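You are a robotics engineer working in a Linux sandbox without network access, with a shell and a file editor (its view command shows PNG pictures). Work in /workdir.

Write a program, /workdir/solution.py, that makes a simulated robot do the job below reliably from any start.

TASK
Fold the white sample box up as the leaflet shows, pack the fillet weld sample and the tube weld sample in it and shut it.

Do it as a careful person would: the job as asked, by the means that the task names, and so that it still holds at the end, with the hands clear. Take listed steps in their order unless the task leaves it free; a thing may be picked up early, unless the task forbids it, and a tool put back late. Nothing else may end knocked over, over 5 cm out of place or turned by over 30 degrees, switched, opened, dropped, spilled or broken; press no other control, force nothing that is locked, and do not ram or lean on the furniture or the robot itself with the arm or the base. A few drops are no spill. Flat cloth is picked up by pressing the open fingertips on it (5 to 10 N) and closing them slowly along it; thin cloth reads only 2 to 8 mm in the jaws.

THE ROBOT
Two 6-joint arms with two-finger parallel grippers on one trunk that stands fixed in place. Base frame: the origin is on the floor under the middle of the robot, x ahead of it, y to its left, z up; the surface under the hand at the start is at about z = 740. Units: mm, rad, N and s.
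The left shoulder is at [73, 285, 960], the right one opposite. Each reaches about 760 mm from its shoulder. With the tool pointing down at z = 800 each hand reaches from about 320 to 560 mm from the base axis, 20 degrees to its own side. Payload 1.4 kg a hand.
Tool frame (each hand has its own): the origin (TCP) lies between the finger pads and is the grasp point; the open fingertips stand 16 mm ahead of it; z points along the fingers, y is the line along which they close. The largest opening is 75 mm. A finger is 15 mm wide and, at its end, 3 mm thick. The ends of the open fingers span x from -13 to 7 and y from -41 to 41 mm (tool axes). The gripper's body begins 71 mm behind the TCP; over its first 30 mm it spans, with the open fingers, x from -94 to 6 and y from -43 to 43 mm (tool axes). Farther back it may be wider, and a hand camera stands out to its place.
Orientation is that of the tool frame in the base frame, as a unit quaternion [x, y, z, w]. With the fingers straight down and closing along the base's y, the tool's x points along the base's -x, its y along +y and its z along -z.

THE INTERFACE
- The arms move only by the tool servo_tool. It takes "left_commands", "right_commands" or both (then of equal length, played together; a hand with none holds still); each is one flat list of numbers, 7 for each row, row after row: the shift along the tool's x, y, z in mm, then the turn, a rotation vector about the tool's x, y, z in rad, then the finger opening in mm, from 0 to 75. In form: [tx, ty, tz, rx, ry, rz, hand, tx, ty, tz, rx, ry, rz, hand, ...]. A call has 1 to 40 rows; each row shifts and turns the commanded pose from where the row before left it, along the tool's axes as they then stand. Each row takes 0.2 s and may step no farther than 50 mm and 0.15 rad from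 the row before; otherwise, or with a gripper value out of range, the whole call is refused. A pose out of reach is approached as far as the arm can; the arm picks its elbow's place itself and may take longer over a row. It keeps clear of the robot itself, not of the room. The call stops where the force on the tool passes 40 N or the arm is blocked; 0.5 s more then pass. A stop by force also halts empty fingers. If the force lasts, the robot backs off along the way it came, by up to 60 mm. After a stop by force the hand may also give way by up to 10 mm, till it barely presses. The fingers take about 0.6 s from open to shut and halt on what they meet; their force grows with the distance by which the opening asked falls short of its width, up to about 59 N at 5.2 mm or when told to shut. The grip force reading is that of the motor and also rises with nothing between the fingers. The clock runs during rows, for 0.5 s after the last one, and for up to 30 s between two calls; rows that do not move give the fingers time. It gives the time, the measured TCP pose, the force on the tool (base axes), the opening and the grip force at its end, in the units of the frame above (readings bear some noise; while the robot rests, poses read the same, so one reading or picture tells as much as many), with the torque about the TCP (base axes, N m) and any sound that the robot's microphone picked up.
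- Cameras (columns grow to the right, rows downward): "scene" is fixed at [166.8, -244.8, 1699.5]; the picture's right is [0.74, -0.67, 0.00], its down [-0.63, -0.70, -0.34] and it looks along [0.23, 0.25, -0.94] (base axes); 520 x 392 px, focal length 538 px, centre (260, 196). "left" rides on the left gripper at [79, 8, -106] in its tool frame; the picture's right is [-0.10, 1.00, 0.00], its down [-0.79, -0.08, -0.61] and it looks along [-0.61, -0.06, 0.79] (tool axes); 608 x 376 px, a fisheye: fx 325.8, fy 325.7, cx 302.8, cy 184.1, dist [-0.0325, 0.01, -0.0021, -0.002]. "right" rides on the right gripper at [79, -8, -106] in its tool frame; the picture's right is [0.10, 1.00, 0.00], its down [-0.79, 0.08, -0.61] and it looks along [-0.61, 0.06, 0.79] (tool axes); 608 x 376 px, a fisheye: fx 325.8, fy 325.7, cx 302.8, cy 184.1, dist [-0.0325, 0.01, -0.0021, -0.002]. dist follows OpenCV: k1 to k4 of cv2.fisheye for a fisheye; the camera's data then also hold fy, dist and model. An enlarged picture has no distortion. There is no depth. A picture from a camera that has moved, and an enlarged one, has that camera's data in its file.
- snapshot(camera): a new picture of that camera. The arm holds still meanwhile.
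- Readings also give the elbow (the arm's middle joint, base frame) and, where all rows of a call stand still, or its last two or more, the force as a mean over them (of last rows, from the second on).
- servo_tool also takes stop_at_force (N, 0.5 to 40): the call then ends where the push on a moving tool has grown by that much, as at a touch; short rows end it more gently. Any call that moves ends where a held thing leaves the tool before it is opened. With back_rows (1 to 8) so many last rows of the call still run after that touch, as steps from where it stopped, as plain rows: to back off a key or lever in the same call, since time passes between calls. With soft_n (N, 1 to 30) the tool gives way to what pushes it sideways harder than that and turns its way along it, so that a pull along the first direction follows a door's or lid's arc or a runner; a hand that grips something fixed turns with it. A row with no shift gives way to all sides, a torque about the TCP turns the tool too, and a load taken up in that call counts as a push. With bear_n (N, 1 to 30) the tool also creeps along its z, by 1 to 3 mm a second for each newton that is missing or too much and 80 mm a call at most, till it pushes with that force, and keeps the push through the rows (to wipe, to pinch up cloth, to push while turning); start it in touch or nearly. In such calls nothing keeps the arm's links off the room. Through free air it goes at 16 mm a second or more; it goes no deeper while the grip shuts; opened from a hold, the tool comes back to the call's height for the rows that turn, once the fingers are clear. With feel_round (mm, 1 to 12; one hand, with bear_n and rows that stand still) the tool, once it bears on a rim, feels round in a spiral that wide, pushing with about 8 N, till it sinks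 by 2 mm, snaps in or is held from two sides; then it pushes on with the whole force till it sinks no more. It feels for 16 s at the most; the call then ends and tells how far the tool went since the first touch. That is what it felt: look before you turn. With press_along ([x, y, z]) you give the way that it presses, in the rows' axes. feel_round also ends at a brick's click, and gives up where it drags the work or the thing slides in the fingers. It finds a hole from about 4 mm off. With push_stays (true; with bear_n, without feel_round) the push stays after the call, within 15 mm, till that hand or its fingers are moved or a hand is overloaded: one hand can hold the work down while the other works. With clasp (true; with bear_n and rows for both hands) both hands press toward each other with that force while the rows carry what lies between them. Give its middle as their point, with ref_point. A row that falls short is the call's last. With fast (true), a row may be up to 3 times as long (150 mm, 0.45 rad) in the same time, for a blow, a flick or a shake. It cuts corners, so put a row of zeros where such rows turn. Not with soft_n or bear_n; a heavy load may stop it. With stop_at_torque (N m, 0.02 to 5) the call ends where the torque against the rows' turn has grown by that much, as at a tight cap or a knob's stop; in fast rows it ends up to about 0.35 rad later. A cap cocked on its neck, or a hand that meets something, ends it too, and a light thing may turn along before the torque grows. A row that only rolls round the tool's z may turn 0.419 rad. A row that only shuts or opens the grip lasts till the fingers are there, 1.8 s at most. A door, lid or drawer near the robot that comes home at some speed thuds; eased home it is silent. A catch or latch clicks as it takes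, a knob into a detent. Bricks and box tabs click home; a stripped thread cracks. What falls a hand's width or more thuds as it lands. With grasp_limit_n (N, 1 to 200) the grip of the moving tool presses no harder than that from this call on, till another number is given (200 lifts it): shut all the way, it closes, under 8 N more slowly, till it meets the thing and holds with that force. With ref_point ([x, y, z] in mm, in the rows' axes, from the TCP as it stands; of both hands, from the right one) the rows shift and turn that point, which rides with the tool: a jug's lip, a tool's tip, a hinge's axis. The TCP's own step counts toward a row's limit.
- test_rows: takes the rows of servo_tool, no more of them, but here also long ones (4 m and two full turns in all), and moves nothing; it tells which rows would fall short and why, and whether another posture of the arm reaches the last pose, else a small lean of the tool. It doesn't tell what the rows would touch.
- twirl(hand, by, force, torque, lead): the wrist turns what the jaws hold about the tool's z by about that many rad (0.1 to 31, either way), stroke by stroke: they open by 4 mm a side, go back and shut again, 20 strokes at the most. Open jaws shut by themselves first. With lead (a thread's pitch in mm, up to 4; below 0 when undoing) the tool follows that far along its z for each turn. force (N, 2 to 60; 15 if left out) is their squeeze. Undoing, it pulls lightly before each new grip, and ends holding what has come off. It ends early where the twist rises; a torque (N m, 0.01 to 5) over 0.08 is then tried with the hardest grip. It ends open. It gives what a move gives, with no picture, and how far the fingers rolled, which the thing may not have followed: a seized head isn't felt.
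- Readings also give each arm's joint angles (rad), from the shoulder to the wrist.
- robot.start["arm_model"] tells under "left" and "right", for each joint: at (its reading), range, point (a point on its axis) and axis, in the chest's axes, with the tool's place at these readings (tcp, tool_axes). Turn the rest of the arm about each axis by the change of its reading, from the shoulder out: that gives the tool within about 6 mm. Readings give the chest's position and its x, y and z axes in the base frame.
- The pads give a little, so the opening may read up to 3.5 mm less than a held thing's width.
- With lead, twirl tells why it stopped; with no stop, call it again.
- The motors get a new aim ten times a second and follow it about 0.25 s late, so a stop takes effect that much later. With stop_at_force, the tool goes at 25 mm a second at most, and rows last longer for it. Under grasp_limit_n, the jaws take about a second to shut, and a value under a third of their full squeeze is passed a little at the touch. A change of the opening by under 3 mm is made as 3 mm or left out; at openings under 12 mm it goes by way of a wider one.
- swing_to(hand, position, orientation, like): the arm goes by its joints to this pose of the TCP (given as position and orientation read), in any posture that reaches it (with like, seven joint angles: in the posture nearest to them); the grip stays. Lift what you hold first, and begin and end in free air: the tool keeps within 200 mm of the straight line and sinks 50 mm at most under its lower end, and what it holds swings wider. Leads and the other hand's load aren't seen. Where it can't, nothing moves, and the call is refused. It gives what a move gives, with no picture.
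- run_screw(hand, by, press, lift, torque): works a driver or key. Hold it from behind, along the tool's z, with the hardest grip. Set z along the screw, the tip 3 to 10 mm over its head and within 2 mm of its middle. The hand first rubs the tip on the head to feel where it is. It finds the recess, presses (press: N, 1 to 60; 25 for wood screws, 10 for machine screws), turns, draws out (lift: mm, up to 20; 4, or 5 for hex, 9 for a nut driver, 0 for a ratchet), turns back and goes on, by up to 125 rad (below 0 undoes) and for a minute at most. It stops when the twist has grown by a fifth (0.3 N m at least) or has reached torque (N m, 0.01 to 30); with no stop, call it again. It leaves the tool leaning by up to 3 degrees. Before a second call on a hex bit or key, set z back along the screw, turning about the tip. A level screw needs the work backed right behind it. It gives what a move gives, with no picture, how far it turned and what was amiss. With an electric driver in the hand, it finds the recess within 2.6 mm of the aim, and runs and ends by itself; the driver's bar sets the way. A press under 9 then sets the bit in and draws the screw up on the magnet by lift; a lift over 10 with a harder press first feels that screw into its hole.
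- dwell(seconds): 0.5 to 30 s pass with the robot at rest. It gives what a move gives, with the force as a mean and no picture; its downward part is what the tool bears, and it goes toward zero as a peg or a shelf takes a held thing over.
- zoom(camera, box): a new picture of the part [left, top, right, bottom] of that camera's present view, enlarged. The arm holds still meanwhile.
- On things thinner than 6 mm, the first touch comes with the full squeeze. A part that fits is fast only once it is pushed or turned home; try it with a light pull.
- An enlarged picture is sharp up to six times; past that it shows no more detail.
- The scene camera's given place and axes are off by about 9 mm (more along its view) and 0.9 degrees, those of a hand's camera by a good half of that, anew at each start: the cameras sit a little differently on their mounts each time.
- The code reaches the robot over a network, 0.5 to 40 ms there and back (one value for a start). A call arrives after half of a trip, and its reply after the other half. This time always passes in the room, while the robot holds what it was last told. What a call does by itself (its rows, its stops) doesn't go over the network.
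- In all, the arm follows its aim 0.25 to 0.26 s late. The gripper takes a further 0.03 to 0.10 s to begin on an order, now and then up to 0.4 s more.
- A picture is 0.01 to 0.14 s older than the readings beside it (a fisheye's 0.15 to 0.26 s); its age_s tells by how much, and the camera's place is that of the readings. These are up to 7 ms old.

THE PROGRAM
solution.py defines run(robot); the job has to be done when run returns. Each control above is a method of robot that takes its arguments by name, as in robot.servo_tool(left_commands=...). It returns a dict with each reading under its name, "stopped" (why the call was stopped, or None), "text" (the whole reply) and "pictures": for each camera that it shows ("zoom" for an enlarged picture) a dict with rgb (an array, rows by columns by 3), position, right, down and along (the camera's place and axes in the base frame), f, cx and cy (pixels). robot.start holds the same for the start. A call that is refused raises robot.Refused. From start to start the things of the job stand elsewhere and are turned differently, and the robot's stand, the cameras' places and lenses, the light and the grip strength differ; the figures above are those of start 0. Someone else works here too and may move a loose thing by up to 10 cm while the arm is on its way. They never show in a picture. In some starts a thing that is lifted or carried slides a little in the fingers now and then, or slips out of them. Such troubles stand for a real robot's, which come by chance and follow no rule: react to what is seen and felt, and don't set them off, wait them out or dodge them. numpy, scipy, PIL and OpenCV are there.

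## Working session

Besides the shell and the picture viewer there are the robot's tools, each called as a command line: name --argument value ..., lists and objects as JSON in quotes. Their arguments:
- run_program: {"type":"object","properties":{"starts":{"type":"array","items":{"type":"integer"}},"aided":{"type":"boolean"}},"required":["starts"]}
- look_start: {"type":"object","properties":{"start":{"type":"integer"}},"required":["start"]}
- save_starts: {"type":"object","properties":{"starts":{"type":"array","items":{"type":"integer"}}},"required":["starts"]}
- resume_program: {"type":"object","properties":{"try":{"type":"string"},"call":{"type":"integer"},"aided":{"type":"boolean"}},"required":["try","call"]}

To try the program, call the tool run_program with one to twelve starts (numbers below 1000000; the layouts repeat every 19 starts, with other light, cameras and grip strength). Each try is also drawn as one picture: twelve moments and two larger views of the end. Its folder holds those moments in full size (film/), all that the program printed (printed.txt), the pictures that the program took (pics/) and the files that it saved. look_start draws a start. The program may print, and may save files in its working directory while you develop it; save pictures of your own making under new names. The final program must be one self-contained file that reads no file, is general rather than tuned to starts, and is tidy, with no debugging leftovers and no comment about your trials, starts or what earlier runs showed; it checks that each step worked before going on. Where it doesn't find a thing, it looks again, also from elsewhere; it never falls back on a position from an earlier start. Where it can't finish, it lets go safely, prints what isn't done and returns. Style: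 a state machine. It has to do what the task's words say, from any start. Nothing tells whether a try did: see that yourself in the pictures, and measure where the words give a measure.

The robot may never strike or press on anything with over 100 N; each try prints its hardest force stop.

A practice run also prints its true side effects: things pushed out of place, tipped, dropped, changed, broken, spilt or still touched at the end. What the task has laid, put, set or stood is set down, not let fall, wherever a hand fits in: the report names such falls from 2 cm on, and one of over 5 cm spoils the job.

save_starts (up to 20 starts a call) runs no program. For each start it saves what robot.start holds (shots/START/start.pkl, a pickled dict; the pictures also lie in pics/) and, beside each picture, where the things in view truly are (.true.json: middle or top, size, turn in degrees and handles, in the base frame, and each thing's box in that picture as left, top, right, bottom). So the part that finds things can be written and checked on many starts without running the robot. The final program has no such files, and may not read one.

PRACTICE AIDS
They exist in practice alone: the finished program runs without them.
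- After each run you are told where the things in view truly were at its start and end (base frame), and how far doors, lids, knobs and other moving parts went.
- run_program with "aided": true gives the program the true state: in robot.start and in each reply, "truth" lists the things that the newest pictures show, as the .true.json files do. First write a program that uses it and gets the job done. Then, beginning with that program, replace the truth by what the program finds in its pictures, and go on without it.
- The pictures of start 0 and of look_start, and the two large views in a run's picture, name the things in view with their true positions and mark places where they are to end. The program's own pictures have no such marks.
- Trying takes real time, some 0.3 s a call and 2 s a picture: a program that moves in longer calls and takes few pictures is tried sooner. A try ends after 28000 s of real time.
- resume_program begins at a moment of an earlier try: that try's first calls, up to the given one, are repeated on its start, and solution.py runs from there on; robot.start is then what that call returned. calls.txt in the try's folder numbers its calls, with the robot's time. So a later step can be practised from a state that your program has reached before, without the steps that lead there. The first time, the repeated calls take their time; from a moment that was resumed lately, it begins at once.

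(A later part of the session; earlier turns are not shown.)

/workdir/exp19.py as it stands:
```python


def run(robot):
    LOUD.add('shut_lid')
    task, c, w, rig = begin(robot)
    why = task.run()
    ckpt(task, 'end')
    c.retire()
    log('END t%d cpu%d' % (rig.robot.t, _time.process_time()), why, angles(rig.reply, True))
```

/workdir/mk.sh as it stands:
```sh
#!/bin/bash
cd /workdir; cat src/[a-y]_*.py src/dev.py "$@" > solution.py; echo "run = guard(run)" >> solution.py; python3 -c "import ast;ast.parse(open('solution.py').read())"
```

resume_program --try "runs/101_start30" --call 35 --aided true

```text
start 30: the program ran to its end; ended at 140 s after 53 calls; force stops 0; side effects: sample box is still touched; picture: runs/110_start30/film.png
truly, at the start (base frame, mm): white sample box middle [522.0, 235.0, 741.0], turned 25.0 degrees; fillet weld sample middle [391.0, -262.0, 749.0], turned -161.0 degrees; white sample box inside top [521.0, 237.0, 743.0], turned 25.0 degrees; tube weld sample middle [490.0, -171.0, 751.0], turned -103.0 degrees; white sample box left lid wing middle [343.0, 394.0, 741.0], turned to 0.0 degrees (shut 90.0, open 0.0); white sample box lid flap middle [387.0, 522.0, 741.0], turned to 0.0 degrees (shut 90.0, open 0.0); white sample box lid middle [430.0, 431.0, 741.0], turned to 0.0 degrees (shut 90.0, open 0.0); white sample box left back ear middle [381.0, 288.0, 741.0], turned to 0.0 degrees (shut 90.0, open 0.0); large ball finial middle [446.0, 620.0, 766.0], turned -90.0 degrees; white sample box left front ear middle [472.0, 93.0, 741.0], turned to -0.0 degrees (shut 90.0, open 0.0); white sample box back wall middle [475.0, 336.0, 741.0], turned to -0.0 degrees (shut 90.0, open 0.0); white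 sample box right lid wing middle [514.0, 474.0, 741.0], turned to 0.0 degrees (shut 90.0, open 0.0); large ball finial middle [446.0, 690.0, 766.0], turned -90.0 degrees; small ball finial middle [516.0, 620.0, 760.0], turned -90.0 degrees; white sample box left side middle [426.0, 191.0, 741.0], turned to -0.0 degrees (shut 90.0, open 0.0); white sample box inner wall middle [596.0, 77.0, 741.0], turned to -0.0 degrees (shut 90.0, open 0.0)
truly, at the end (base frame, mm): white sample box middle [381.0, 113.0, 741.0], turned 10.0 degrees; fillet weld sample middle [391.0, -262.0, 749.0], turned -161.0 degrees; white sample box inside top [380.0, 114.0, 743.0], turned 10.0 degrees; tube weld sample middle [490.0, -171.0, 751.0], turned -103.0 degrees; white sample box left side middle [277.0, 94.0, 742.0], turned to 0.0 degrees (shut 90.0, open 0.0); white sample box right side middle [456.0, 127.0, 771.0], turned to 89.5 degrees (shut 90.0, open 0.0); white sample box front wall middle [401.0, 4.0, 741.0], turned to 0.0 degrees (shut 90.0, open 0.0); white sample box left front ear middle [297.0, -12.0, 742.0], turned to 0.0 degrees (shut 90.0, open 0.0); white sample box right back ear middle [455.0, 230.0, 770.0], turned to -37.9 degrees (shut 90.0, open 0.0); white sample box wall top middle [407.0, -28.0, 742.0], turned to -0.0 degrees (shut 90.0, open 0.0); white sample box right front ear middle [492.0, 30.0, 770.0], turned to -37.9 degrees (shut 90.0, open 0.0); white sample box back wall middle [361.0, 222.0, 741.0], turned to 0.0 degrees (shut 90.0, open 0.0); white sample box left back ear middle [257.0, 199.0, 742.0], turned to 0.0 degrees (shut 90.0, open 0.0); white sample box inner wall middle [413.0, -59.0, 742.0], turned to 0.0 degrees (shut 90.0, open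 0.0); white sample box right lid wing middle [434.0, 346.0, 742.0], turned to 0.0 degrees (shut 90.0, open 0.0); white sample box lid middle [341.0, 325.0, 742.0], turned to -0.0 degrees (shut 90.0, open 0.0)
truly, parts that move: white sample box left lid wing turns from 90 (shut) to 0 (open) degrees: 0 at the start, 0 to 0 on the way, 0 at the end; white sample box lid flap turns from 90 (shut) to 0 (open) degrees: 0 at the start, 0 to 0 on the way, 0 at the end; white sample box lid turns from 90 (shut) to 0 (open) degrees: 0 at the start, 0 to 0 on the way, -0 at the end; white sample box left back ear turns from 90 (shut) to 0 (open) degrees: 0 at the start, 0 to 0 on the way, 0 at the end; white sample box left front ear turns from 90 (shut) to 0 (open) degrees: -0 at the start, -0 to -0 on the way, 0 at the end; white sample box back wall turns from 90 (shut) to 0 (open) degrees: -0 at the start, -0 to -0 on the way, 0 at the end; white sample box right lid wing turns from 90 (shut) to 0 (open) degrees: 0 at the start, 0 to 0 on the way, 0 at the end; white sample box left side turns from 90 (shut) to 0 (open) degrees: -0 at the start, -0 to -0 on the way, 0 at the end
```

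```bash
cd /workdir && cut -c1-200 runs/110_start30/log.txt | head -60
```

```text
STATE 35 t0 cpu0 fold_side side+
 DRAG [325.   70.   25.7]
  look 38 l 0.85/177 err [-3  3  1] 
  look 44 l 0.84/173 err [-3  2  1] 
  -> box=381,113,742,10,0
  look 49 r 0.86/236 err [-1  3  1] 
  look 54 l 0.69/155 err [-2  2  1] 
 job 55 l z[ -2   0 -10] x[ 2 10  0] hold [-35 -30] z[ 6 -4 -7] 
   sees box=381,113,741,10,0
   . l [127   7  48] off [1 0 1] push [0. 0. 0.] 
   . l [125   7  11] off [0 0 2] push [0. 0. 0.] 
   . l [124   6   4] off [-1 -1  2] push [ 0.  0. -1.] 
   . l [119   5   5] off [-4 -1  2] push [-3.  0. -1.] 
   . l [119   5   5] off [-1 -1  2] push [-2.  0. -2.] 
   . l [117   5   5] off [-2 -1  1] push [-6.  0. -2.] 
   . l [117   6   6] off [-1 -1  0] push [-6.  0.  0.] S+=2
   . l [116   6   8] off [-2 -1  0] push [-6.  0.  2.] S+=5
   . l [115   2   8] off [-2 -1  0] push [-6.  0.  2.] 
   . l [114   2  15] off [-1 -1  1] push [-6.  0.  2.] S+=12
   . l [112   3  20] off [ 3  0 -7] push [-6.  0.  1.] S+=17
   . l [110   2  27] off [1 0 0] push [-7.  0.  2.] S+=24
   . l [101   2  41] off [0 0 2] push [-6.  0.  2.] S+=41
   . l [91  3 51] off [1 0 4] push [-5.  0.  2.] S+=56
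   under: [0 0 1]  | rise 4 [1 0 4]  
   . l [82  3 56] off [4 0 5] push [-3.  0.  1.] S+=66
   . l [65  2 57] off [ 0 -1  4] push [-4.  0.  0.] S+=83
   . l [50  3 54] off [-3  0  4] push [-4.  0. -1.] S+=101
   . l [32  3 46] off [-10   0   1] push [-4.  0. -2.] S+=126
   . l [26  3 41] off [-4  0  3] push [-3.  0. -3.] S+=135 be+=-2 fe+=-2
   . l [23  3 37] off [0 0 7] push [-3.  0. -7.] S+=140 be+=-10 fe+=-10
   . l [20  3 31] off [2 0 9] push [ -3.   0. -11.] S+=146 be+=-26 fe+=-26
   . l [17  4 26] off [-1  1  5] push [ -2.   0. -14.] S+=153 be+=-49 fe+=-49
   . l [14  5 20] off [-4  2 -1] push [ -3.   0. -18.] S+=161 be+=-77 fe+=-77
   top [-4  2 -1] presses 2 
   . l [25  4 38] off [-3  1  1] push [-1.  0. -1.] S+=141 be+=-38 fe+=-38
   . l [39  4 47] off [-5  1  1] push [-1.  0. -0.] S+=121
   . l [59  4 52] off [-3  1  0] push [-1.  0.  0.] S+=96
   . l [84  2 51] off [ 0 -1  1] push [0. 0. 0.] S+=90
   . l [88  2 64] off [ 0 -1  0] push [0. 0. 0.] 
   . l [87  3 98] off [ 0  0 -1] push [0. 0. 0.] 
```

```bash
cd /workdir && ./mk.sh exp19.py && cat sm.sh
```

```text
#!/bin/bash
# short summary of the last N runs: states on one line, troubles
cd /workdir
for r in $(ls -dt runs/*|head -${1:-1}|sort); do echo "## $r"; grep "^STATE\|TROUBLE\|!! call\|^END\|SHUNT\|DRAG\|Error" $r/log.txt | grep -v "left the tool" | python3 -c "
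import sys,re
out=''
for l in sys.stdin:
    l=l.strip()
    if l.startswith('STATE'):
        p=l.split(); out+=' %s:%s'%(p[1],' '.join(p[4:]).replace('fold_side ','').replace('turn_ear ','t.').replace('squash_ear ','q.').replace('back ear','be').replace('front ear','fe').replace('fold ','').replace('_front','').replace('_lid',''))
    elif 'SHUNT' in l: out+='>'
    elif 'DRAG' in l: out+='~'
    elif 'click' in l: out+='(click)'
    else: out+='\n   '+re.sub(r'::.*stopped in.*','',l).replace('servo_tool ','')[:150]+'\n'
print(out.replace('\n\n','\n'))"; done
```

run_program --starts '[26,24,35,38,39,40,41,42,43,44]' --aided true

```text
start 26: the program ran to its end; ended at 1177 s after 648 calls; force stops 0; side effects: none; picture: runs/111_start26/film.png
truly, at the start (base frame, mm): white sample box middle [388.0, 127.0, 741.0], turned -6.0 degrees; fillet weld sample middle [502.0, -119.0, 749.0], turned -79.0 degrees; white sample box inside top [388.0, 129.0, 743.0], turned -6.0 degrees; tube weld sample middle [623.0, -99.0, 751.0], turned 14.0 degrees; white sample box inner wall middle [371.0, -47.0, 741.0], turned to -0.0 degrees (shut 90.0, open 0.0); white sample box wall top middle [374.0, -16.0, 741.0], turned to -0.0 degrees (shut 90.0, open 0.0); white sample box front wall middle [377.0, 17.0, 741.0], turned to -0.0 degrees (shut 90.0, open 0.0); white sample box left front ear middle [272.0, 30.0, 741.0], turned to -0.0 degrees (shut 90.0, open 0.0); white sample box left side middle [283.0, 137.0, 741.0], turned to -0.0 degrees (shut 90.0, open 0.0); white sample box right front ear middle [482.0, 9.0, 741.0], turned to -0.0 degrees (shut 90.0, open 0.0); white sample box left back ear middle [294.0, 244.0, 741.0], turned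 to 0.0 degrees (shut 90.0, open 0.0); white sample box back wall middle [399.0, 237.0, 741.0], turned to -0.0 degrees (shut 90.0, open 0.0); white sample box right side middle [493.0, 116.0, 741.0], turned to -0.0 degrees (shut 90.0, open 0.0); white sample box left lid wing middle [316.0, 355.0, 741.0], turned to 0.0 degrees (shut 90.0, open 0.0); white sample box right back ear middle [504.0, 223.0, 741.0], turned to 0.0 degrees (shut 90.0, open 0.0); white sample box lid middle [410.0, 342.0, 741.0], turned to 0.0 degrees (shut 90.0, open 0.0)
truly, at the end (base frame, mm): white sample box wall top middle [414.0, -181.0, 800.0], turned to 82.5 degrees (shut 90.0, open 0.0); white sample box front wall middle [415.0, -184.0, 771.0], turned to 89.6 degrees (shut 90.0, open 0.0); white sample box inner wall middle [414.0, -177.0, 772.0], turned to 96.8 degrees (shut 90.0, open 0.0); white sample box lid flap middle [413.0, -173.0, 774.0], turned to 87.1 degrees (shut 90.0, open 0.0); white sample box left side middle [329.0, -112.0, 771.0], turned to 91.2 degrees (shut 90.0, open 0.0); white sample box left lid wing middle [333.0, -108.0, 776.0], turned to 90.6 degrees (shut 90.0, open 0.0); white sample box lid middle [404.0, -96.0, 799.0], turned to 92.7 degrees (shut 90.0, open 0.0); white sample box left back ear middle [349.0, -31.0, 770.0], turned to 90.0 degrees (shut 90.0, open 0.0); white sample box right side middle [480.0, -94.0, 771.0], turned to 91.0 degrees (shut 90.0, open 0.0); white sample box back wall middle [395.0, -21.0, 771.0], turned to 87.9 degrees (shut 90.0, open 0.0); large ball finial middle [496.0, 670.0, 766.0], turned -90.0 degrees
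truly, parts that move: white sample box inner wall turns from 90 (shut) to 0 (open) degrees: -0 at the start, -0 to 115.5 on the way, 96.8 at the end; white sample box wall top turns from 90 (shut) to 0 (open) degrees: -0 at the start, -0.2 to 98 on the way, 82.5 at the end; white sample box front wall turns from 90 (shut) to 0 (open) degrees: -0 at the start, -0 to 90.5 on the way, 89.6 at the end; white sample box left front ear turns from 90 (shut) to 0 (open) degrees: -0 at the start, -68.6 to 172 on the way, 89.6 at the end; white sample box left side turns from 90 (shut) to 0 (open) degrees: -0 at the start, -0 to 158.9 on the way, 91.2 at the end; white sample box right front ear turns from 90 (shut) to 0 (open) degrees: -0 at the start, -72.1 to 172 on the way, 90.1 at the end; white sample box left back ear turns from 90 (shut) to 0 (open) degrees: 0 at the start, -68.6 to 172 on the way, 90 at the end; white sample box back wall turns from 90 (shut) to 0 (open) degrees: -0 at the start, -1.1 to 90.5 on the way, 87.9 at the end

start 24: the program ran to its end; ended at 1115 s after 622 calls; force stops 0; side effects: none; picture: runs/111_start24/film.png
truly, at the start (base frame, mm): white sample box middle [469.0, 127.0, 741.0], turned 9.0 degrees; fillet weld sample middle [575.0, -111.0, 749.0], turned 61.0 degrees; white sample box inside top [469.0, 129.0, 743.0], turned 9.0 degrees; tube weld sample middle [413.0, -221.0, 751.0], turned 122.0 degrees; white sample box left back ear middle [348.0, 216.0, 741.0], turned to 0.0 degrees (shut 90.0, open 0.0); white sample box left side middle [365.0, 110.0, 741.0], turned to -0.0 degrees (shut 90.0, open 0.0); white sample box back wall middle [451.0, 237.0, 741.0], turned to -0.0 degrees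 (shut 90.0, open 0.0); white sample box left lid wing middle [340.0, 329.0, 741.0], turned to 0.0 degrees (shut 90.0, open 0.0); white sample box left front ear middle [383.0, 4.0, 741.0], turned to -0.0 degrees (shut 90.0, open 0.0); white sample box inner wall middle [498.0, -45.0, 741.0], turned to -0.0 degrees (shut 90.0, open 0.0); white sample box lid middle [434.0, 341.0, 741.0], turned to 0.0 degrees (shut 90.0, open 0.0); white sample box wall top middle [493.0, -14.0, 741.0], turned to -0.0 degrees (shut 90.0, open 0.0); white sample box front wall middle [487.0, 18.0, 741.0], turned to -0.0 degrees (shut 90.0, open 0.0); white sample box right back ear middle [556.0, 251.0, 741.0], turned to 0.0 degrees (shut 90.0, open 0.0); white sample box right side middle [574.0, 145.0, 741.0], turned to -0.0 degrees (shut 90.0, open 0.0); white sample box right lid wing middle [527.0, 360.0, 741.0], turned to 0.0 degrees (shut 90.0, open 0.0)
truly, at the end (base frame, mm): white sample box wall top middle [410.0, -233.0, 800.0], turned to 83.0 degrees (shut 90.0, open 0.0); white sample box left front ear middle [363.0, -234.0, 771.0], turned to 89.6 degrees (shut 90.0, open 0.0); white sample box front wall middle [410.0, -237.0, 771.0], turned to 89.6 degrees (shut 90.0, open 0.0); white sample box inner wall middle [410.0, -230.0, 772.0], turned to 96.3 degrees (shut 90.0, open 0.0); white sample box lid flap middle [410.0, -225.0, 770.0], turned to 86.0 degrees (shut 90.0, open 0.0); white sample box left side middle [333.0, -156.0, 771.0], turned to 89.7 degrees (shut 90.0, open 0.0); white sample box left lid wing middle [337.0, -152.0, 775.0], turned to 90.0 degrees (shut 90.0, open 0.0); white sample box lid middle [409.0, -148.0, 797.0], turned to 93.9 degrees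 (shut 90.0, open 0.0); white sample box right side middle [485.0, -154.0, 771.0], turned to 91.2 degrees (shut 90.0, open 0.0); white sample box back wall middle [408.0, -72.0, 771.0], turned to 87.9 degrees (shut 90.0, open 0.0); large ball finial middle [446.0, 620.0, 766.0], turned -90.0 degrees; small ball finial middle [516.0, 620.0, 760.0], turned -90.0 degrees; large ball finial middle [446.0, 690.0, 766.0], turned -90.0 degrees
truly, parts that move: white sample box left back ear turns from 90 (shut) to 0 (open) degrees: 0 at the start, -34.4 to 172 on the way, 89.8 at the end; white sample box left side turns from 90 (shut) to 0 (open) degrees: -0 at the start, -0 to 150.7 on the way, 89.7 at the end; white sample box back wall turns from 90 (shut) to 0 (open) degrees: -0 at the start, -0.4 to 90.5 on the way, 87.9 at the end; white sample box left lid wing turns from 90 (shut) to 0 (open) degrees: 0 at the start, 0 to 172 on the way, 90 at the end; white sample box left front ear turns from 90 (shut) to 0 (open) degrees: -0 at the start, -43.6 to 172 on the way, 89.6 at the end; white sample box inner wall turns from 90 (shut) to 0 (open) degrees: -0 at the start, -0.3 to 112.3 on the way, 96.3 at the end; white sample box lid turns from 90 (shut) to 0 (open) degrees: 0 at the start, 0 to 93.9 on the way, 93.9 at the end; white sample box wall top turns from 90 (shut) to 0 (open) degrees: -0 at the start, -0.3 to 97.9 on the way, 83 at the end

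start 35: the program ran to its end; ended at 1338 s after 773 calls; force stops 0; side effects: none; picture: runs/111_start35/film.png
truly, at the start (base frame, mm): white sample box middle [273.0, 34.0, 741.0], turned 1.0 degrees; fillet weld sample middle [423.0, -137.0, 749.0], turned 90.0 degrees; white sample box inside top [273.0, 35.0, 743.0], turned 1.0 degrees; tube weld sample middle [556.0, -212.0, 751.0], turned 86.0 degrees; white sample box inner wall middle [276.0, -142.0, 741.0], turned to -0.0 degrees (shut 90.0, open 0.0); white sample box wall top middle [276.0, -110.0, 741.0], turned to -0.0 degrees (shut 90.0, open 0.0); white sample box right front ear middle [381.0, -72.0, 741.0], turned to -0.0 degrees (shut 90.0, open 0.0); white sample box back wall middle [271.0, 144.0, 741.0], turned to -0.0 degrees (shut 90.0, open 0.0); white sample box left side middle [168.0, 32.0, 741.0], turned to -0.0 degrees (shut 90.0, open 0.0); white sample box front wall middle [275.0, -77.0, 741.0], turned to -0.0 degrees (shut 90.0, open 0.0); white sample box left back ear middle [166.0, 139.0, 741.0], turned to 0.0 degrees (shut 90.0, open 0.0); white sample box right side middle [379.0, 35.0, 741.0], turned to -0.0 degrees (shut 90.0, open 0.0); white sample box right back ear middle [377.0, 143.0, 741.0], turned to 0.0 degrees (shut 90.0, open 0.0); white sample box lid middle [270.0, 250.0, 741.0], turned to 0.0 degrees (shut 90.0, open 0.0); white sample box left front ear middle [170.0, -76.0, 741.0], turned to -0.0 degrees (shut 90.0, open 0.0); white sample box left lid wing middle [175.0, 252.0, 741.0], turned to 0.0 degrees (shut 90.0, open 0.0)
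truly, at the end (base frame, mm): white sample box middle [387.0, -170.0, 741.0], turned 1.0 degrees; white sample box wall top middle [389.0, -249.0, 800.0], turned to 79.7 degrees (shut 90.0, open 0.0); white sample box lid flap middle [388.0, -240.0, 778.0], turned to 88.5 degrees (shut 90.0, open 0.0); white sample box front wall middle [389.0, -252.0, 771.0], turned to 89.6 degrees (shut 90.0, open 0.0); white sample box inner wall middle [388.0, -245.0, 772.0], turned to 99.5 degrees (shut 90.0, open 0.0); white sample box left lid wing middle [314.0, -169.0, 778.0], turned to 89.9 degrees (shut 90.0, open 0.0); white sample box left side middle [310.0, -172.0, 771.0], turned to 89.2 degrees (shut 90.0, open 0.0); white sample box lid middle [386.0, -163.0, 801.0], turned to 91.3 degrees (shut 90.0, open 0.0); white sample box right side middle [463.0, -168.0, 771.0], turned to 89.2 degrees (shut 90.0, open 0.0); white sample box left back ear middle [337.0, -93.0, 771.0], turned to 89.5 degrees (shut 90.0, open 0.0); white sample box back wall middle [384.0, -87.0, 771.0], turned to 87.8 degrees (shut 90.0, open 0.0); large ball finial middle [396.0, 620.0, 766.0], turned -90.0 degrees; small ball finial middle [466.0, 620.0, 760.0], turned -90.0 degrees; small ball finial middle [466.0, 690.0, 760.0], turned -90.0 degrees
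truly, parts that move: white sample box inner wall turns from 90 (shut) to 0 (open) degrees: -0 at the start, -0.5 to 120 on the way, 99.5 at the end; white sample box wall top turns from 90 (shut) to 0 (open) degrees: -0 at the start, -0.5 to 80.3 on the way, 79.7 at the end; white sample box right front ear turns from 90 (shut) to 0 (open) degrees: -0 at the start, -17.4 to 172 on the way, 89.6 at the end; white sample box back wall turns from 90 (shut) to 0 (open) degrees: -0 at the start, -0.4 to 90.5 on the way, 87.8 at the end; white sample box left side turns from 90 (shut) to 0 (open) degrees: -0 at the start, -0 to 160.4 on the way, 89.2 at the end; white sample box front wall turns from 90 (shut) to 0 (open) degrees: -0 at the start, -0 to 91.1 on the way, 89.6 at the end; white sample box left back ear turns from 90 (shut) to 0 (open) degrees: 0 at the start, -71.4 to 172 on the way, 89.5 at the end; white sample box right side turns from 90 (shut) to 0 (open) degrees: -0 at the start, -0 to 142.6 on the way, 89.2 at the end

start 38: the program ran to its end; ended at 471 s after 287 calls; force stops 0; side effects: none; picture: runs/111_start38/film.png
truly, at the start (base frame, mm): white sample box middle [299.0, 5.0, 741.0], turned 30.0 degrees; fillet weld sample middle [330.0, -248.0, 749.0], turned 37.0 degrees; white sample box inside top [298.0, 6.0, 743.0], turned 30.0 degrees; tube weld sample middle [493.0, -227.0, 751.0], turned -8.0 degrees; white sample box inner wall middle [386.0, -147.0, 741.0], turned to -0.0 degrees (shut 90.0, open 0.0); white sample box left front ear middle [261.0, -141.0, 741.0], turned to -0.0 degrees (shut 90.0, open 0.0); white sample box wall top middle [370.0, -120.0, 741.0], turned to -0.0 degrees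 (shut 90.0, open 0.0); white sample box front wall middle [354.0, -92.0, 741.0], turned to -0.0 degrees (shut 90.0, open 0.0); white sample box right lid wing middle [272.0, 242.0, 741.0], turned to 0.0 degrees (shut 90.0, open 0.0); large ball finial middle [346.0, 570.0, 766.0], turned -90.0 degrees; white sample box lid flap middle [141.0, 280.0, 741.0], turned to 0.0 degrees (shut 90.0, open 0.0); small ball finial middle [416.0, 570.0, 760.0], turned -90.0 degrees; white sample box left side middle [207.0, -48.0, 741.0], turned to -0.0 degrees (shut 90.0, open 0.0); white sample box lid middle [191.0, 192.0, 741.0], turned to -0.0 degrees (shut 90.0, open 0.0); large ball finial middle [346.0, 640.0, 766.0], turned -90.0 degrees; white sample box right front ear middle [444.0, -36.0, 741.0], turned to -0.0 degrees (shut 90.0, open 0.0)
truly, at the end (base frame, mm): white sample box middle [303.0, 104.0, 742.0], turned 64.0 degrees; fillet weld sample middle [330.0, -248.0, 749.0], turned 37.0 degrees; white sample box inside top [302.0, 105.0, 743.0], turned 64.0 degrees; tube weld sample middle [493.0, -227.0, 751.0], turned -8.0 degrees; white sample box right back ear middle [255.0, 235.0, 770.0], turned to -38.4 degrees (shut 90.0, open 0.0); white sample box right side middle [337.0, 174.0, 771.0], turned to 89.0 degrees (shut 90.0, open 0.0); white sample box right lid wing middle [148.0, 286.0, 742.0], turned to 0.0 degrees (shut 90.0, open 0.0); white sample box back wall middle [204.0, 153.0, 742.0], turned to 0.1 degrees (shut 90.0, open 0.0); white sample box right front ear middle [436.0, 145.0, 770.0], turned to -38.4 degrees (shut 90.0, open 0.0); large ball finial middle [346.0, 570.0, 766.0], turned -90.0 degrees; white sample box lid middle [109.0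, 200.0, 742.0], turned to -0.2 degrees (shut 90.0, open 0.0); small ball finial middle [416.0, 570.0, 760.0], turned -90.0 degrees; white sample box left back ear middle [164.0, 65.0, 762.0], turned to -3.2 degrees (shut 90.0, open 0.0); white sample box front wall middle [403.0, 56.0, 742.0], turned to 0.0 degrees (shut 90.0, open 0.0); white sample box left front ear middle [358.0, -29.0, 764.0], turned to 1.2 degrees (shut 90.0, open 0.0); large ball finial middle [346.0, 640.0, 766.0], turned -90.0 degrees
truly, parts that move: white sample box inner wall turns from 90 (shut) to 0 (open) degrees: -0 at the start, -0 to -0 on the way, -0 at the end; white sample box left front ear turns from 90 (shut) to 0 (open) degrees: -0 at the start, -0 to 2.5 on the way, 1.2 at the end; white sample box wall top turns from 90 (shut) to 0 (open) degrees: -0 at the start, -0 to -0 on the way, -0 at the end; white sample box front wall turns from 90 (shut) to 0 (open) degrees: -0 at the start, -0 to -0 on the way, 0 at the end; white sample box right lid wing turns from 90 (shut) to 0 (open) degrees: 0 at the start, 0 to 0 on the way, 0 at the end; white sample box lid flap turns from 90 (shut) to 0 (open) degrees: 0 at the start, 0 to 0 on the way, -0 at the end; white sample box left side turns from 90 (shut) to 0 (open) degrees: -0 at the start, -0 to 85.3 on the way, 48.5 at the end; white sample box lid turns from 90 (shut) to 0 (open) degrees: -0 at the start, -0.2 to -0 on the way, -0.2 at the end

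start 39: the program ran to its end; ended at 1040 s after 572 calls; force stops 0; side effects: none; picture: runs/111_start39/film.png
truly, at the start (base frame, mm): white sample box middle [375.0, 14.0, 741.0], turned 35.0 degrees; fillet weld sample middle [452.0, -250.0, 749.0], turned 143.0 degrees; white sample box inside top [374.0, 16.0, 743.0], turned 35.0 degrees; tube weld sample middle [317.0, -239.0, 751.0], turned -115.0 degrees; white sample box left back ear middle [227.0, 41.0, 741.0], turned to 0.0 degrees (shut 90.0, open 0.0); white sample box back wall middle [311.0, 105.0, 741.0], turned to -0.0 degrees (shut 90.0, open 0.0); white sample box left side middle [289.0, -47.0, 741.0], turned to -0.0 degrees (shut 90.0, open 0.0); white sample box left lid wing middle [171.0, 139.0, 741.0], turned to 0.0 degrees (shut 90.0, open 0.0); white sample box lid middle [249.0, 191.0, 741.0], turned to 0.0 degrees (shut 90.0, open 0.0); white sample box right back ear middle [398.0, 163.0, 741.0], turned to 0.0 degrees (shut 90.0, open 0.0); white sample box left front ear middle [351.0, -134.0, 741.0], turned to -0.0 degrees (shut 90.0, open 0.0); white sample box right side middle [461.0, 76.0, 741.0], turned to -0.0 degrees (shut 90.0, open 0.0); white sample box front wall middle [439.0, -76.0, 741.0], turned to -0.0 degrees (shut 90.0, open 0.0); white sample box right lid wing middle [324.0, 248.0, 741.0], turned to 0.0 degrees (shut 90.0, open 0.0); white sample box wall top middle [458.0, -102.0, 741.0], turned to -0.0 degrees (shut 90.0, open 0.0); white sample box inner wall middle [476.0, -128.0, 741.0], turned to -0.0 degrees (shut 90.0, open 0.0)
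truly, at the end (base frame, mm): white sample box middle [401.0, -180.0, 741.0], turned 0.0 degrees; white sample box wall top middle [401.0, -258.0, 800.0], turned to 84.6 degrees (shut 90.0, open 0.0); white sample box lid flap middle [401.0, -250.0, 776.0], turned to 88.0 degrees (shut 90.0, open 0.0); white sample box front wall middle [401.0, -261.0, 771.0], turned to 89.5 degrees (shut 90.0, open 0.0); white sample box left lid wing middle [329.0, -176.0, 778.0], turned to 90.0 degrees (shut 90.0, open 0.0); white sample box left side middle [325.0, -180.0, 771.0], turned to 91.2 degrees (shut 90.0, open 0.0); white sample box lid middle [401.0, -172.0, 800.0], turned to 91.8 degrees (shut 90.0, open 0.0); white sample box right side middle [478.0, -180.0, 771.0], turned to 89.4 degrees (shut 90.0, open 0.0); white sample box back wall middle [401.0, -97.0, 771.0], turned to 87.8 degrees (shut 90.0, open 0.0); small ball finial middle [416.0, 570.0, 760.0], turned -90.0 degrees; small ball finial middle [481.0, 605.0, 760.0], turned -90.0 degrees
truly, parts that move: white sample box left back ear turns from 90 (shut) to 0 (open) degrees: 0 at the start, -52.8 to 172 on the way, 90 at the end; white sample box back wall turns from 90 (shut) to 0 (open) degrees: -0 at the start, -1.8 to 90.5 on the way, 87.8 at the end; white sample box left side turns from 90 (shut) to 0 (open) degrees: -0 at the start, -0 to 153.2 on the way, 91.2 at the end; white sample box left lid wing turns from 90 (shut) to 0 (open) degrees: 0 at the start, 0 to 172 on the way, 90 at the end; white sample box lid turns from 90 (shut) to 0 (open) degrees: 0 at the start, -0.6 to 91.9 on the way, 91.8 at the end; white sample box right back ear turns from 90 (shut) to 0 (open) degrees: 0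 at the start, -76.9 to 172 on the way, 89.6 at the end; white sample box left front ear turns from 90 (shut) to 0 (open) degrees: -0 at the start, -43.7 to 172 on the way, 89.6 at the end; white sample box right side turns from 90 (shut) to 0 (open) degrees: -0 at the start, -0 to 160.9 on the way, 89.4 at the end

start 40: the program ran to its end; ended at 1150 s after 611 calls; force stops 0; side effects: none; picture: runs/111_start40/film.png
truly, at the start (base frame, mm): white sample box middle [417.0, 39.0, 741.0], turned 0.0 degrees; fillet weld sample middle [645.0, -259.0, 749.0], turned -50.0 degrees; white sample box inside top [417.0, 41.0, 743.0], turned 0.0 degrees; tube weld sample middle [253.0, -176.0, 751.0], turned 91.0 degrees; white sample box left side middle [311.0, 40.0, 741.0], turned to -0.0 degrees (shut 90.0, open 0.0); white sample box left back ear middle [312.0, 147.0, 741.0], turned to 0.0 degrees (shut 90.0, open 0.0); white sample box back wall middle [417.0, 150.0, 741.0], turned to -0.0 degrees (shut 90.0, open 0.0); white sample box left front ear middle [311.0, -68.0, 741.0], turned to -0.0 degrees (shut 90.0, open 0.0); white sample box front wall middle [416.0, -71.0, 741.0], turned to -0.0 degrees (shut 90.0, open 0.0); white sample box left lid wing middle [323.0, 259.0, 741.0], turned to 0.0 degrees (shut 90.0, open 0.0); white sample box wall top middle [416.0, -104.0, 741.0], turned to -0.0 degrees (shut 90.0, open 0.0); white sample box right side middle [523.0, 39.0, 741.0], turned to -0.0 degrees (shut 90.0, open 0.0); white sample box lid middle [418.0, 256.0, 741.0], turned to 0.0 degrees (shut 90.0, open 0.0); white sample box right back ear middle [523.0, 147.0, 741.0], turned to 0.0 degrees (shut 90.0,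 open 0.0); white sample box inner wall middle [416.0, -136.0, 741.0], turned to -0.0 degrees (shut 90.0, open 0.0); white sample box right front ear middle [522.0, -69.0, 741.0], turned to -0.0 degrees (shut 90.0, open 0.0)
truly, at the end (base frame, mm): white sample box wall top middle [403.0, -248.0, 800.0], turned to 81.9 degrees (shut 90.0, open 0.0); white sample box front wall middle [403.0, -251.0, 771.0], turned to 89.6 degrees (shut 90.0, open 0.0); white sample box lid flap middle [403.0, -240.0, 775.0], turned to 87.8 degrees (shut 90.0, open 0.0); white sample box inner wall middle [403.0, -244.0, 772.0], turned to 97.3 degrees (shut 90.0, open 0.0); white sample box left lid wing middle [330.0, -167.0, 777.0], turned to 89.8 degrees (shut 90.0, open 0.0); white sample box left side middle [327.0, -170.0, 771.0], turned to 91.2 degrees (shut 90.0, open 0.0); white sample box lid middle [403.0, -163.0, 799.0], turned to 92.1 degrees (shut 90.0, open 0.0); large ball finial middle [396.0, 520.0, 766.0], turned -90.0 degrees; white sample box right side middle [479.0, -169.0, 771.0], turned to 89.4 degrees (shut 90.0, open 0.0); white sample box left back ear middle [355.0, -92.0, 770.0], turned to 90.3 degrees (shut 90.0, open 0.0); small ball finial middle [466.0, 520.0, 760.0], turned -90.0 degrees; white sample box back wall middle [402.0, -87.0, 771.0], turned to 87.9 degrees (shut 90.0, open 0.0); small ball finial middle [466.0, 590.0, 760.0], turned -90.0 degrees; small ball finial middle [531.0, 555.0, 760.0], turned -90.0 degrees
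truly, parts that move: white sample box left side turns from 90 (shut) to 0 (open) degrees: -0 at the start, -0 to 160.1 on the way, 91.2 at the end; white sample box left back ear turns from 90 (shut) to 0 (open) degrees: 0 at the start, -74.6 to 172 on the way, 90.3 at the end; white sample box back wall turns from 90 (shut) to 0 (open) degrees: -0 at the start, -1 to 90.5 on the way, 87.9 at the end; white sample box left front ear turns from 90 (shut) to 0 (open) degrees: -0 at the start, -74.7 to 172 on the way, 89.6 at the end; white sample box front wall turns from 90 (shut) to 0 (open) degrees: -0 at the start, -0.1 to 90.5 on the way, 89.6 at the end; white sample box left lid wing turns from 90 (shut) to 0 (open) degrees: 0 at the start, 0 to 172 on the way, 89.8 at the end; white sample box wall top turns from 90 (shut) to 0 (open) degrees: -0 at the start, -0.1 to 97.4 on the way, 81.9 at the end; white sample box right side turns from 90 (shut) to 0 (open) degrees: -0 at the start, -0 to 150.6 on the way, 89.4 at the end

start 41: the program ran to its end; ended at 1556 s after 839 calls; force stops 0; side effects: none; picture: runs/111_start41/film.png
truly, at the start (base frame, mm): white sample box middle [408.0, 188.0, 741.0], turned 11.0 degrees; fillet weld sample middle [671.0, 42.0, 749.0], turned 39.0 degrees; white sample box inside top [408.0, 190.0, 743.0], turned 11.0 degrees; tube weld sample middle [470.0, -90.0, 751.0], turned 3.0 degrees; white sample box left side middle [304.0, 168.0, 741.0], turned to -0.0 degrees (shut 90.0, open 0.0); white sample box left back ear middle [284.0, 274.0, 741.0], turned to 0.0 degrees (shut 90.0, open 0.0); white sample box back wall middle [387.0, 297.0, 741.0], turned to -0.0 degrees (shut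 90.0, open 0.0); white sample box left front ear middle [325.0, 63.0, 741.0], turned to -0.0 degrees (shut 90.0, open 0.0); white sample box left lid wing middle [274.0, 386.0, 741.0], turned to 0.0 degrees (shut 90.0, open 0.0); white sample box front wall middle [429.0, 80.0, 741.0], turned to -0.0 degrees (shut 90.0, open 0.0); white sample box inner wall middle [441.0, 16.0, 741.0], turned to -0.0 degrees (shut 90.0, open 0.0); white sample box lid middle [367.0, 401.0, 741.0], turned to 0.0 degrees (shut 90.0, open 0.0); white sample box right side middle [512.0, 208.0, 741.0], turned to -0.0 degrees (shut 90.0, open 0.0); white sample box right back ear middle [491.0, 314.0, 741.0], turned to 0.0 degrees (shut 90.0, open 0.0); white sample box wall top middle [435.0, 48.0, 741.0], turned to -0.0 degrees (shut 90.0, open 0.0); white sample box right front ear middle [532.0, 103.0, 741.0], turned to -0.0 degrees (shut 90.0, open 0.0)
truly, at the end (base frame, mm): white sample box middle [407.0, -156.0, 741.0], turned -1.0 degrees; white sample box wall top middle [406.0, -235.0, 800.0], turned to 82.0 degrees (shut 90.0, open 0.0); white sample box lid flap middle [406.0, -226.0, 778.0], turned to 88.7 degrees (shut 90.0, open 0.0); white sample box front wall middle [406.0, -238.0, 771.0], turned to 89.6 degrees (shut 90.0, open 0.0); white sample box inner wall middle [406.0, -231.0, 772.0], turned to 97.3 degrees (shut 90.0, open 0.0); white sample box left lid wing middle [335.0, -152.0, 779.0], turned to 89.4 degrees (shut 90.0, open 0.0); white sample box left side middle [330.0, -155.0, 771.0], turned to 89.2 degrees (shut 90.0, open 0.0); white sample box lid middle [407.0, -149.0, 801.0], turned to 91.0 degrees (shut 90.0, open 0.0); white sample box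 right side middle [483.0, -157.0, 771.0], turned to 90.6 degrees (shut 90.0, open 0.0); white sample box left back ear middle [361.0, -77.0, 771.0], turned to 90.0 degrees (shut 90.0, open 0.0); white sample box back wall middle [408.0, -73.0, 771.0], turned to 87.8 degrees (shut 90.0, open 0.0); large ball finial middle [446.0, 670.0, 766.0], turned -90.0 degrees; small ball finial middle [516.0, 670.0, 760.0], turned -90.0 degrees
truly, parts that move: white sample box left side turns from 90 (shut) to 0 (open) degrees: -0 at the start, -0 to 159.8 on the way, 89.2 at the end; white sample box left back ear turns from 90 (shut) to 0 (open) degrees: 0 at the start, -71.3 to 172 on the way, 90 at the end; white sample box back wall turns from 90 (shut) to 0 (open) degrees: -0 at the start, -3.5 to 90.5 on the way, 87.8 at the end; white sample box left front ear turns from 90 (shut) to 0 (open) degrees: -0 at the start, -72.4 to 172 on the way, 89.6 at the end; white sample box left lid wing turns from 90 (shut) to 0 (open) degrees: 0 at the start, 0 to 172 on the way, 89.4 at the end; white sample box front wall turns from 90 (shut) to 0 (open) degrees: -0 at the start, -1.7 to 90.5 on the way, 89.6 at the end; white sample box inner wall turns from 90 (shut) to 0 (open) degrees: -0 at the start, -0.5 to 113.7 on the way, 97.3 at the end; white sample box lid turns from 90 (shut) to 0 (open) degrees: 0 at the start, -0.3 to 91.1 on the way, 91 at the end

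start 42: the program ran to its end; ended at 1114 s after 619 calls; force stops 0; side effects: none; picture: runs/111_start42/film.png
truly, at the start (base frame, mm): white sample box middle [310.0, 110.0, 741.0], turned -33.0 degrees; fillet weld sample middle [454.0, -66.0, 749.0], turned -171.0 degrees; white sample box inside top [311.0, 111.0, 743.0], turned -33.0 degrees; tube weld sample middle [575.0, -176.0, 751.0], turned -52.0 degrees; white sample box left side middle [221.0, 167.0, 741.0], turned to -0.0 degrees (shut 90.0, open 0.0); white sample box back wall middle [369.0, 203.0, 741.0], turned to -0.0 degrees (shut 90.0, open 0.0); white sample box left back ear middle [279.0, 258.0, 741.0], turned to 0.0 degrees (shut 90.0, open 0.0); white sample box right side middle [399.0, 53.0, 741.0], turned to -0.0 degrees (shut 90.0, open 0.0); white sample box front wall middle [250.0, 17.0, 741.0], turned to -0.0 degrees (shut 90.0, open 0.0); white sample box inner wall middle [215.0, -38.0, 741.0], turned to -0.0 degrees (shut 90.0, open 0.0); white sample box wall top middle [233.0, -11.0, 741.0], turned to -0.0 degrees (shut 90.0, open 0.0); white sample box right back ear middle [457.0, 144.0, 741.0], turned to 0.0 degrees (shut 90.0, open 0.0); white sample box left front ear middle [163.0, 76.0, 741.0], turned to -0.0 degrees (shut 90.0, open 0.0); white sample box right front ear middle [341.0, -38.0, 741.0], turned to -0.0 degrees (shut 90.0, open 0.0); white sample box lid middle [426.0, 292.0, 741.0], turned to 0.0 degrees (shut 90.0, open 0.0); white sample box left lid wing middle [349.0, 346.0, 741.0], turned to 0.0 degrees (shut 90.0, open 0.0)
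truly, at the end (base frame, mm): white sample box middle [363.0, -107.0, 741.0], turned -1.0 degrees; white sample box wall top middle [362.0, -186.0, 800.0], turned to 85.1 degrees (shut 90.0, open 0.0); white sample box front wall middle [362.0, -189.0, 771.0], turned to 89.5 degrees (shut 90.0, open 0.0); white sample box lid flap middle [362.0, -178.0, 777.0], turned to 89.0 degrees (shut 90.0, open 0.0); white sample box inner wall middle [362.0, -182.0, 771.0], turned to 94.2 degrees (shut 90.0, open 0.0); white sample box left lid wing middle [291.0, -104.0, 778.0], turned to 90.5 degrees (shut 90.0, open 0.0); white sample box left side middle [286.0, -107.0, 771.0], turned to 89.2 degrees (shut 90.0, open 0.0); white sample box lid middle [363.0, -101.0, 801.0], turned to 90.8 degrees (shut 90.0, open 0.0); white sample box right side middle [439.0, -108.0, 771.0], turned to 89.2 degrees (shut 90.0, open 0.0); white sample box left back ear middle [316.0, -28.0, 771.0], turned to 89.5 degrees (shut 90.0, open 0.0); white sample box back wall middle [363.0, -25.0, 771.0], turned to 88.3 degrees (shut 90.0, open 0.0); large ball finial middle [396.0, 670.0, 766.0], turned -90.0 degrees; small ball finial middle [466.0, 670.0, 760.0], turned -90.0 degrees
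truly, parts that move: white sample box left side turns from 90 (shut) to 0 (open) degrees: -0 at the start, -0 to 149.9 on the way, 89.2 at the end; white sample box back wall turns from 90 (shut) to 0 (open) degrees: -0 at the start, -1.8 to 90.5 on the way, 88.3 at the end; white sample box left back ear turns from 90 (shut) to 0 (open) degrees: 0 at the start, -31.7 to 172 on the way, 89.5 at the end; white sample box right side turns from 90 (shut) to 0 (open) degrees: -0 at the start, -0 to 152.1 on the way, 89.2 at the end; white sample box front wall turns from 90 (shut) to 0 (open) degrees: -0 at the start, -1.9 to 90.5 on the way, 89.5 at the end; white sample box inner wall turns from 90 (shut) to 0 (open) degrees: -0 at the start, -0 to 109.8 on the way, 94.2 at the end; white sample box wall top turns from 90 (shut) to 0 (open) degrees: -0 at the start, -0.3 to 97.7 on the way, 85.1 at the end; white sample box right back ear turns from 90 (shut) to 0 (open) degrees: 0 at the start, -40.2 to 172 on the way, 89.5 at the end

start 43: the program ran to its end; ended at 1034 s after 575 calls; force stops 0; side effects: none; picture: runs/111_start43/film.png
truly, at the start (base frame, mm): white sample box middle [469.0, 127.0, 741.0], turned 9.0 degrees; fillet weld sample middle [575.0, -111.0, 749.0], turned 61.0 degrees; white sample box inside top [469.0, 129.0, 743.0], turned 9.0 degrees; tube weld sample middle [413.0, -221.0, 751.0], turned 122.0 degrees; white sample box left lid wing middle [340.0, 329.0, 741.0], turned to 0.0 degrees (shut 90.0, open 0.0); white sample box lid flap middle [418.0, 440.0, 741.0], turned to 0.0 degrees (shut 90.0, open 0.0); white sample box left front ear middle [383.0, 4.0, 741.0], turned to -0.0 degrees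 (shut 90.0, open 0.0); white sample box lid middle [434.0, 341.0, 741.0], turned to 0.0 degrees (shut 90.0, open 0.0); large ball finial middle [446.0, 620.0, 766.0], turned -90.0 degrees; white sample box inner wall middle [498.0, -45.0, 741.0], turned to -0.0 degrees (shut 90.0, open 0.0); white sample box wall top middle [493.0, -14.0, 741.0], turned to -0.0 degrees (shut 90.0, open 0.0); white sample box front wall middle [487.0, 18.0, 741.0], turned to -0.0 degrees (shut 90.0, open 0.0); white sample box left back ear middle [348.0, 216.0, 741.0], turned to 0.0 degrees (shut 90.0, open 0.0); white sample box left side middle [365.0, 110.0, 741.0], turned to -0.0 degrees (shut 90.0, open 0.0); large ball finial middle [446.0, 690.0, 766.0], turned -90.0 degrees; white sample box right lid wing middle [527.0, 360.0, 741.0], turned to 0.0 degrees (shut 90.0, open 0.0)
truly, at the end (base frame, mm): white sample box wall top middle [383.0, -202.0, 800.0], turned to 82.9 degrees (shut 90.0, open 0.0); white sample box front wall middle [383.0, -205.0, 771.0], turned to 89.6 degrees (shut 90.0, open 0.0); white sample box inner wall middle [383.0, -198.0, 772.0], turned to 96.3 degrees (shut 90.0, open 0.0); white sample box lid flap middle [383.0, -194.0, 771.0], turned to 86.3 degrees (shut 90.0, open 0.0); white sample box left side middle [308.0, -122.0, 771.0], turned to 91.1 degrees (shut 90.0, open 0.0); white sample box left lid wing middle [312.0, -118.0, 775.0], turned to 89.9 degrees (shut 90.0, open 0.0); white sample box lid middle [384.0, -116.0, 797.0], turned to 93.6 degrees (shut 90.0, open 0.0); white sample box right side middle [460.0, -125.0, 771.0], turned to 90.8 degrees (shut 90.0, open 0.0); white sample box back wall middle [386.0, -41.0, 771.0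], turned to 87.9 degrees (shut 90.0, open 0.0); large ball finial middle [446.0, 620.0, 766.0], turned -90.0 degrees; small ball finial middle [516.0, 620.0, 760.0], turned -90.0 degrees; large ball finial middle [446.0, 690.0, 766.0], turned -90.0 degrees
truly, parts that move: white sample box left lid wing turns from 90 (shut) to 0 (open) degrees: 0 at the start, 0 to 172 on the way, 89.9 at the end; white sample box lid flap turns from 90 (shut) to 0 (open) degrees: 0 at the start, 0 to 144.9 on the way, 86.3 at the end; white sample box left front ear turns from 90 (shut) to 0 (open) degrees: -0 at the start, -76 to 172 on the way, 89.6 at the end; white sample box lid turns from 90 (shut) to 0 (open) degrees: 0 at the start, -0.2 to 93.6 on the way, 93.6 at the end; white sample box inner wall turns from 90 (shut) to 0 (open) degrees: -0 at the start, -0 to 112.4 on the way, 96.3 at the end; white sample box wall top turns from 90 (shut) to 0 (open) degrees: -0 at the start, -0.2 to 98 on the way, 82.9 at the end; white sample box front wall turns from 90 (shut) to 0 (open) degrees: -0 at the start, -0 to 90.5 on the way, 89.6 at the end; white sample box left back ear turns from 90 (shut) to 0 (open) degrees: 0 at the start, -75.9 to 172 on the way, 89.6 at the end

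start 44: the program ran to its end; ended at 1145 s after 617 calls; force stops 1, the hardest at 40 N; side effects: none; picture: runs/111_start44/film.png
truly, at the start (base frame, mm): white sample box middle [429.0, -124.0, 741.0], turned -33.0 degrees; fillet weld sample middle [257.0, -386.0, 749.0], turned -132.0 degrees; white sample box inside top [430.0, -122.0, 743.0], turned -33.0 degrees; tube weld sample middle [350.0, -452.0, 751.0], turned -60.0 degrees; white sample box inner wall middle [334.0, -271.0, 741.0], turned to -0.0 degrees (shut 90.0, open 0.0); white sample box left side middle [340.0, -67.0, 741.0], turned to -0.0 degrees (shut 90.0, open 0.0); white sample box wall top middle [352.0, -244.0, 741.0], turned to -0.0 degrees (shut 90.0, open 0.0); white sample box left back ear middle [398.0, 24.0, 741.0], turned to 0.0 degrees (shut 90.0, open 0.0); white sample box front wall middle [369.0, -217.0, 741.0], turned to -0.0 degrees (shut 90.0, open 0.0); white sample box left front ear middle [282.0, -158.0, 741.0], turned to -0.0 degrees (shut 90.0, open 0.0); white sample box right front ear middle [460.0, -271.0, 741.0], turned to -0.0 degrees (shut 90.0, open 0.0); white sample box back wall middle [488.0, -30.0, 741.0], turned to -0.0 degrees (shut 90.0, open 0.0); white sample box left lid wing middle [468.0, 112.0, 741.0], turned to 0.0 degrees (shut 90.0, open 0.0); white sample box right side middle [518.0, -181.0, 741.0], turned to -0.0 degrees (shut 90.0, open 0.0); white sample box lid middle [545.0, 58.0, 741.0], turned to 0.0 degrees (shut 90.0, open 0.0); white sample box right back ear middle [576.0, -90.0, 741.0], turned to 0.0 degrees (shut 90.0, open 0.0)
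truly, at the end (base frame, mm): white sample box middle [423.0, -150.0, 741.0], turned 12.0 degrees; fillet weld sample middle [423.0, -190.0, 752.0], turned -171.0 degrees; white sample box inside top [422.0, -148.0, 743.0], turned 12.0 degrees; tube weld sample middle [415.0, -122.0, 754.0], turned -170.0 degrees; white sample box left front ear middle [393.0, -237.0, 771.0], turned to 89.6 degrees (shut 90.0, open 0.0); white sample box wall top middle [440.0, -227.0, 800.0], turned to 83.8 degrees (shut 90.0, open 0.0); white sample box left side middle [348.0, -166.0, 771.0], turned to 89.5 degrees (shut 90.0, open 0.0); white sample box left lid wing middle [352.0, -161.0, 776.0], turned to 90.2 degrees (shut 90.0, open 0.0); white sample box front wall middle [440.0, -230.0, 771.0], turned to 89.5 degrees (shut 90.0, open 0.0); white sample box inner wall middle [439.0, -223.0, 772.0], turned to 95.5 degrees (shut 90.0, open 0.0); white sample box lid flap middle [438.0, -219.0, 773.0], turned to 86.8 degrees (shut 90.0, open 0.0); white sample box lid middle [421.0, -143.0, 798.0], turned to 93.0 degrees (shut 90.0, open 0.0); white sample box left back ear middle [360.0, -84.0, 771.0], turned to 89.6 degrees (shut 90.0, open 0.0); white sample box right lid wing middle [492.0, -131.0, 776.0], turned to 89.8 degrees (shut 90.0, open 0.0); white sample box back wall middle [405.0, -69.0, 771.0], turned to 87.9 degrees (shut 90.0, open 0.0); white sample box right side middle [498.0, -134.0, 771.0], turned to 89.9 degrees (shut 90.0, open 0.0)
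truly, parts that move: white sample box inner wall turns from 90 (shut) to 0 (open) degrees: -0 at the start, -0.1 to 110.8 on the way, 95.5 at the end; white sample box left side turns from 90 (shut) to 0 (open) degrees: -0 at the start, -0 to 151 on the way, 89.5 at the end; white sample box wall top turns from 90 (shut) to 0 (open) degrees: -0 at the start, -0.1 to 98.2 on the way, 83.8 at the end; white sample box left back ear turns from 90 (shut) to 0 (open) degrees: 0 at the start, -37.1 to 172 on the way, 89.6 at the end; white sample box front wall turns from 90 (shut) to 0 (open) degrees: -0 at the start, -0 to 90.5 on the way, 89.5 at the end; white sample box left front ear turns from 90 (shut) to 0 (open) degrees: -0 at the start, -44.8 to 172 on the way, 89.6 at the end; white sample box right front ear turns from 90 (shut) to 0 (open) degrees: -0 at the start, -78 to 172 on the way, 89.6 at the end; white sample box back wall turns from 90 (shut) to 0 (open) degrees: -0 at the start, -1.9 to 90.5 on the way, 87.9 at the end
```

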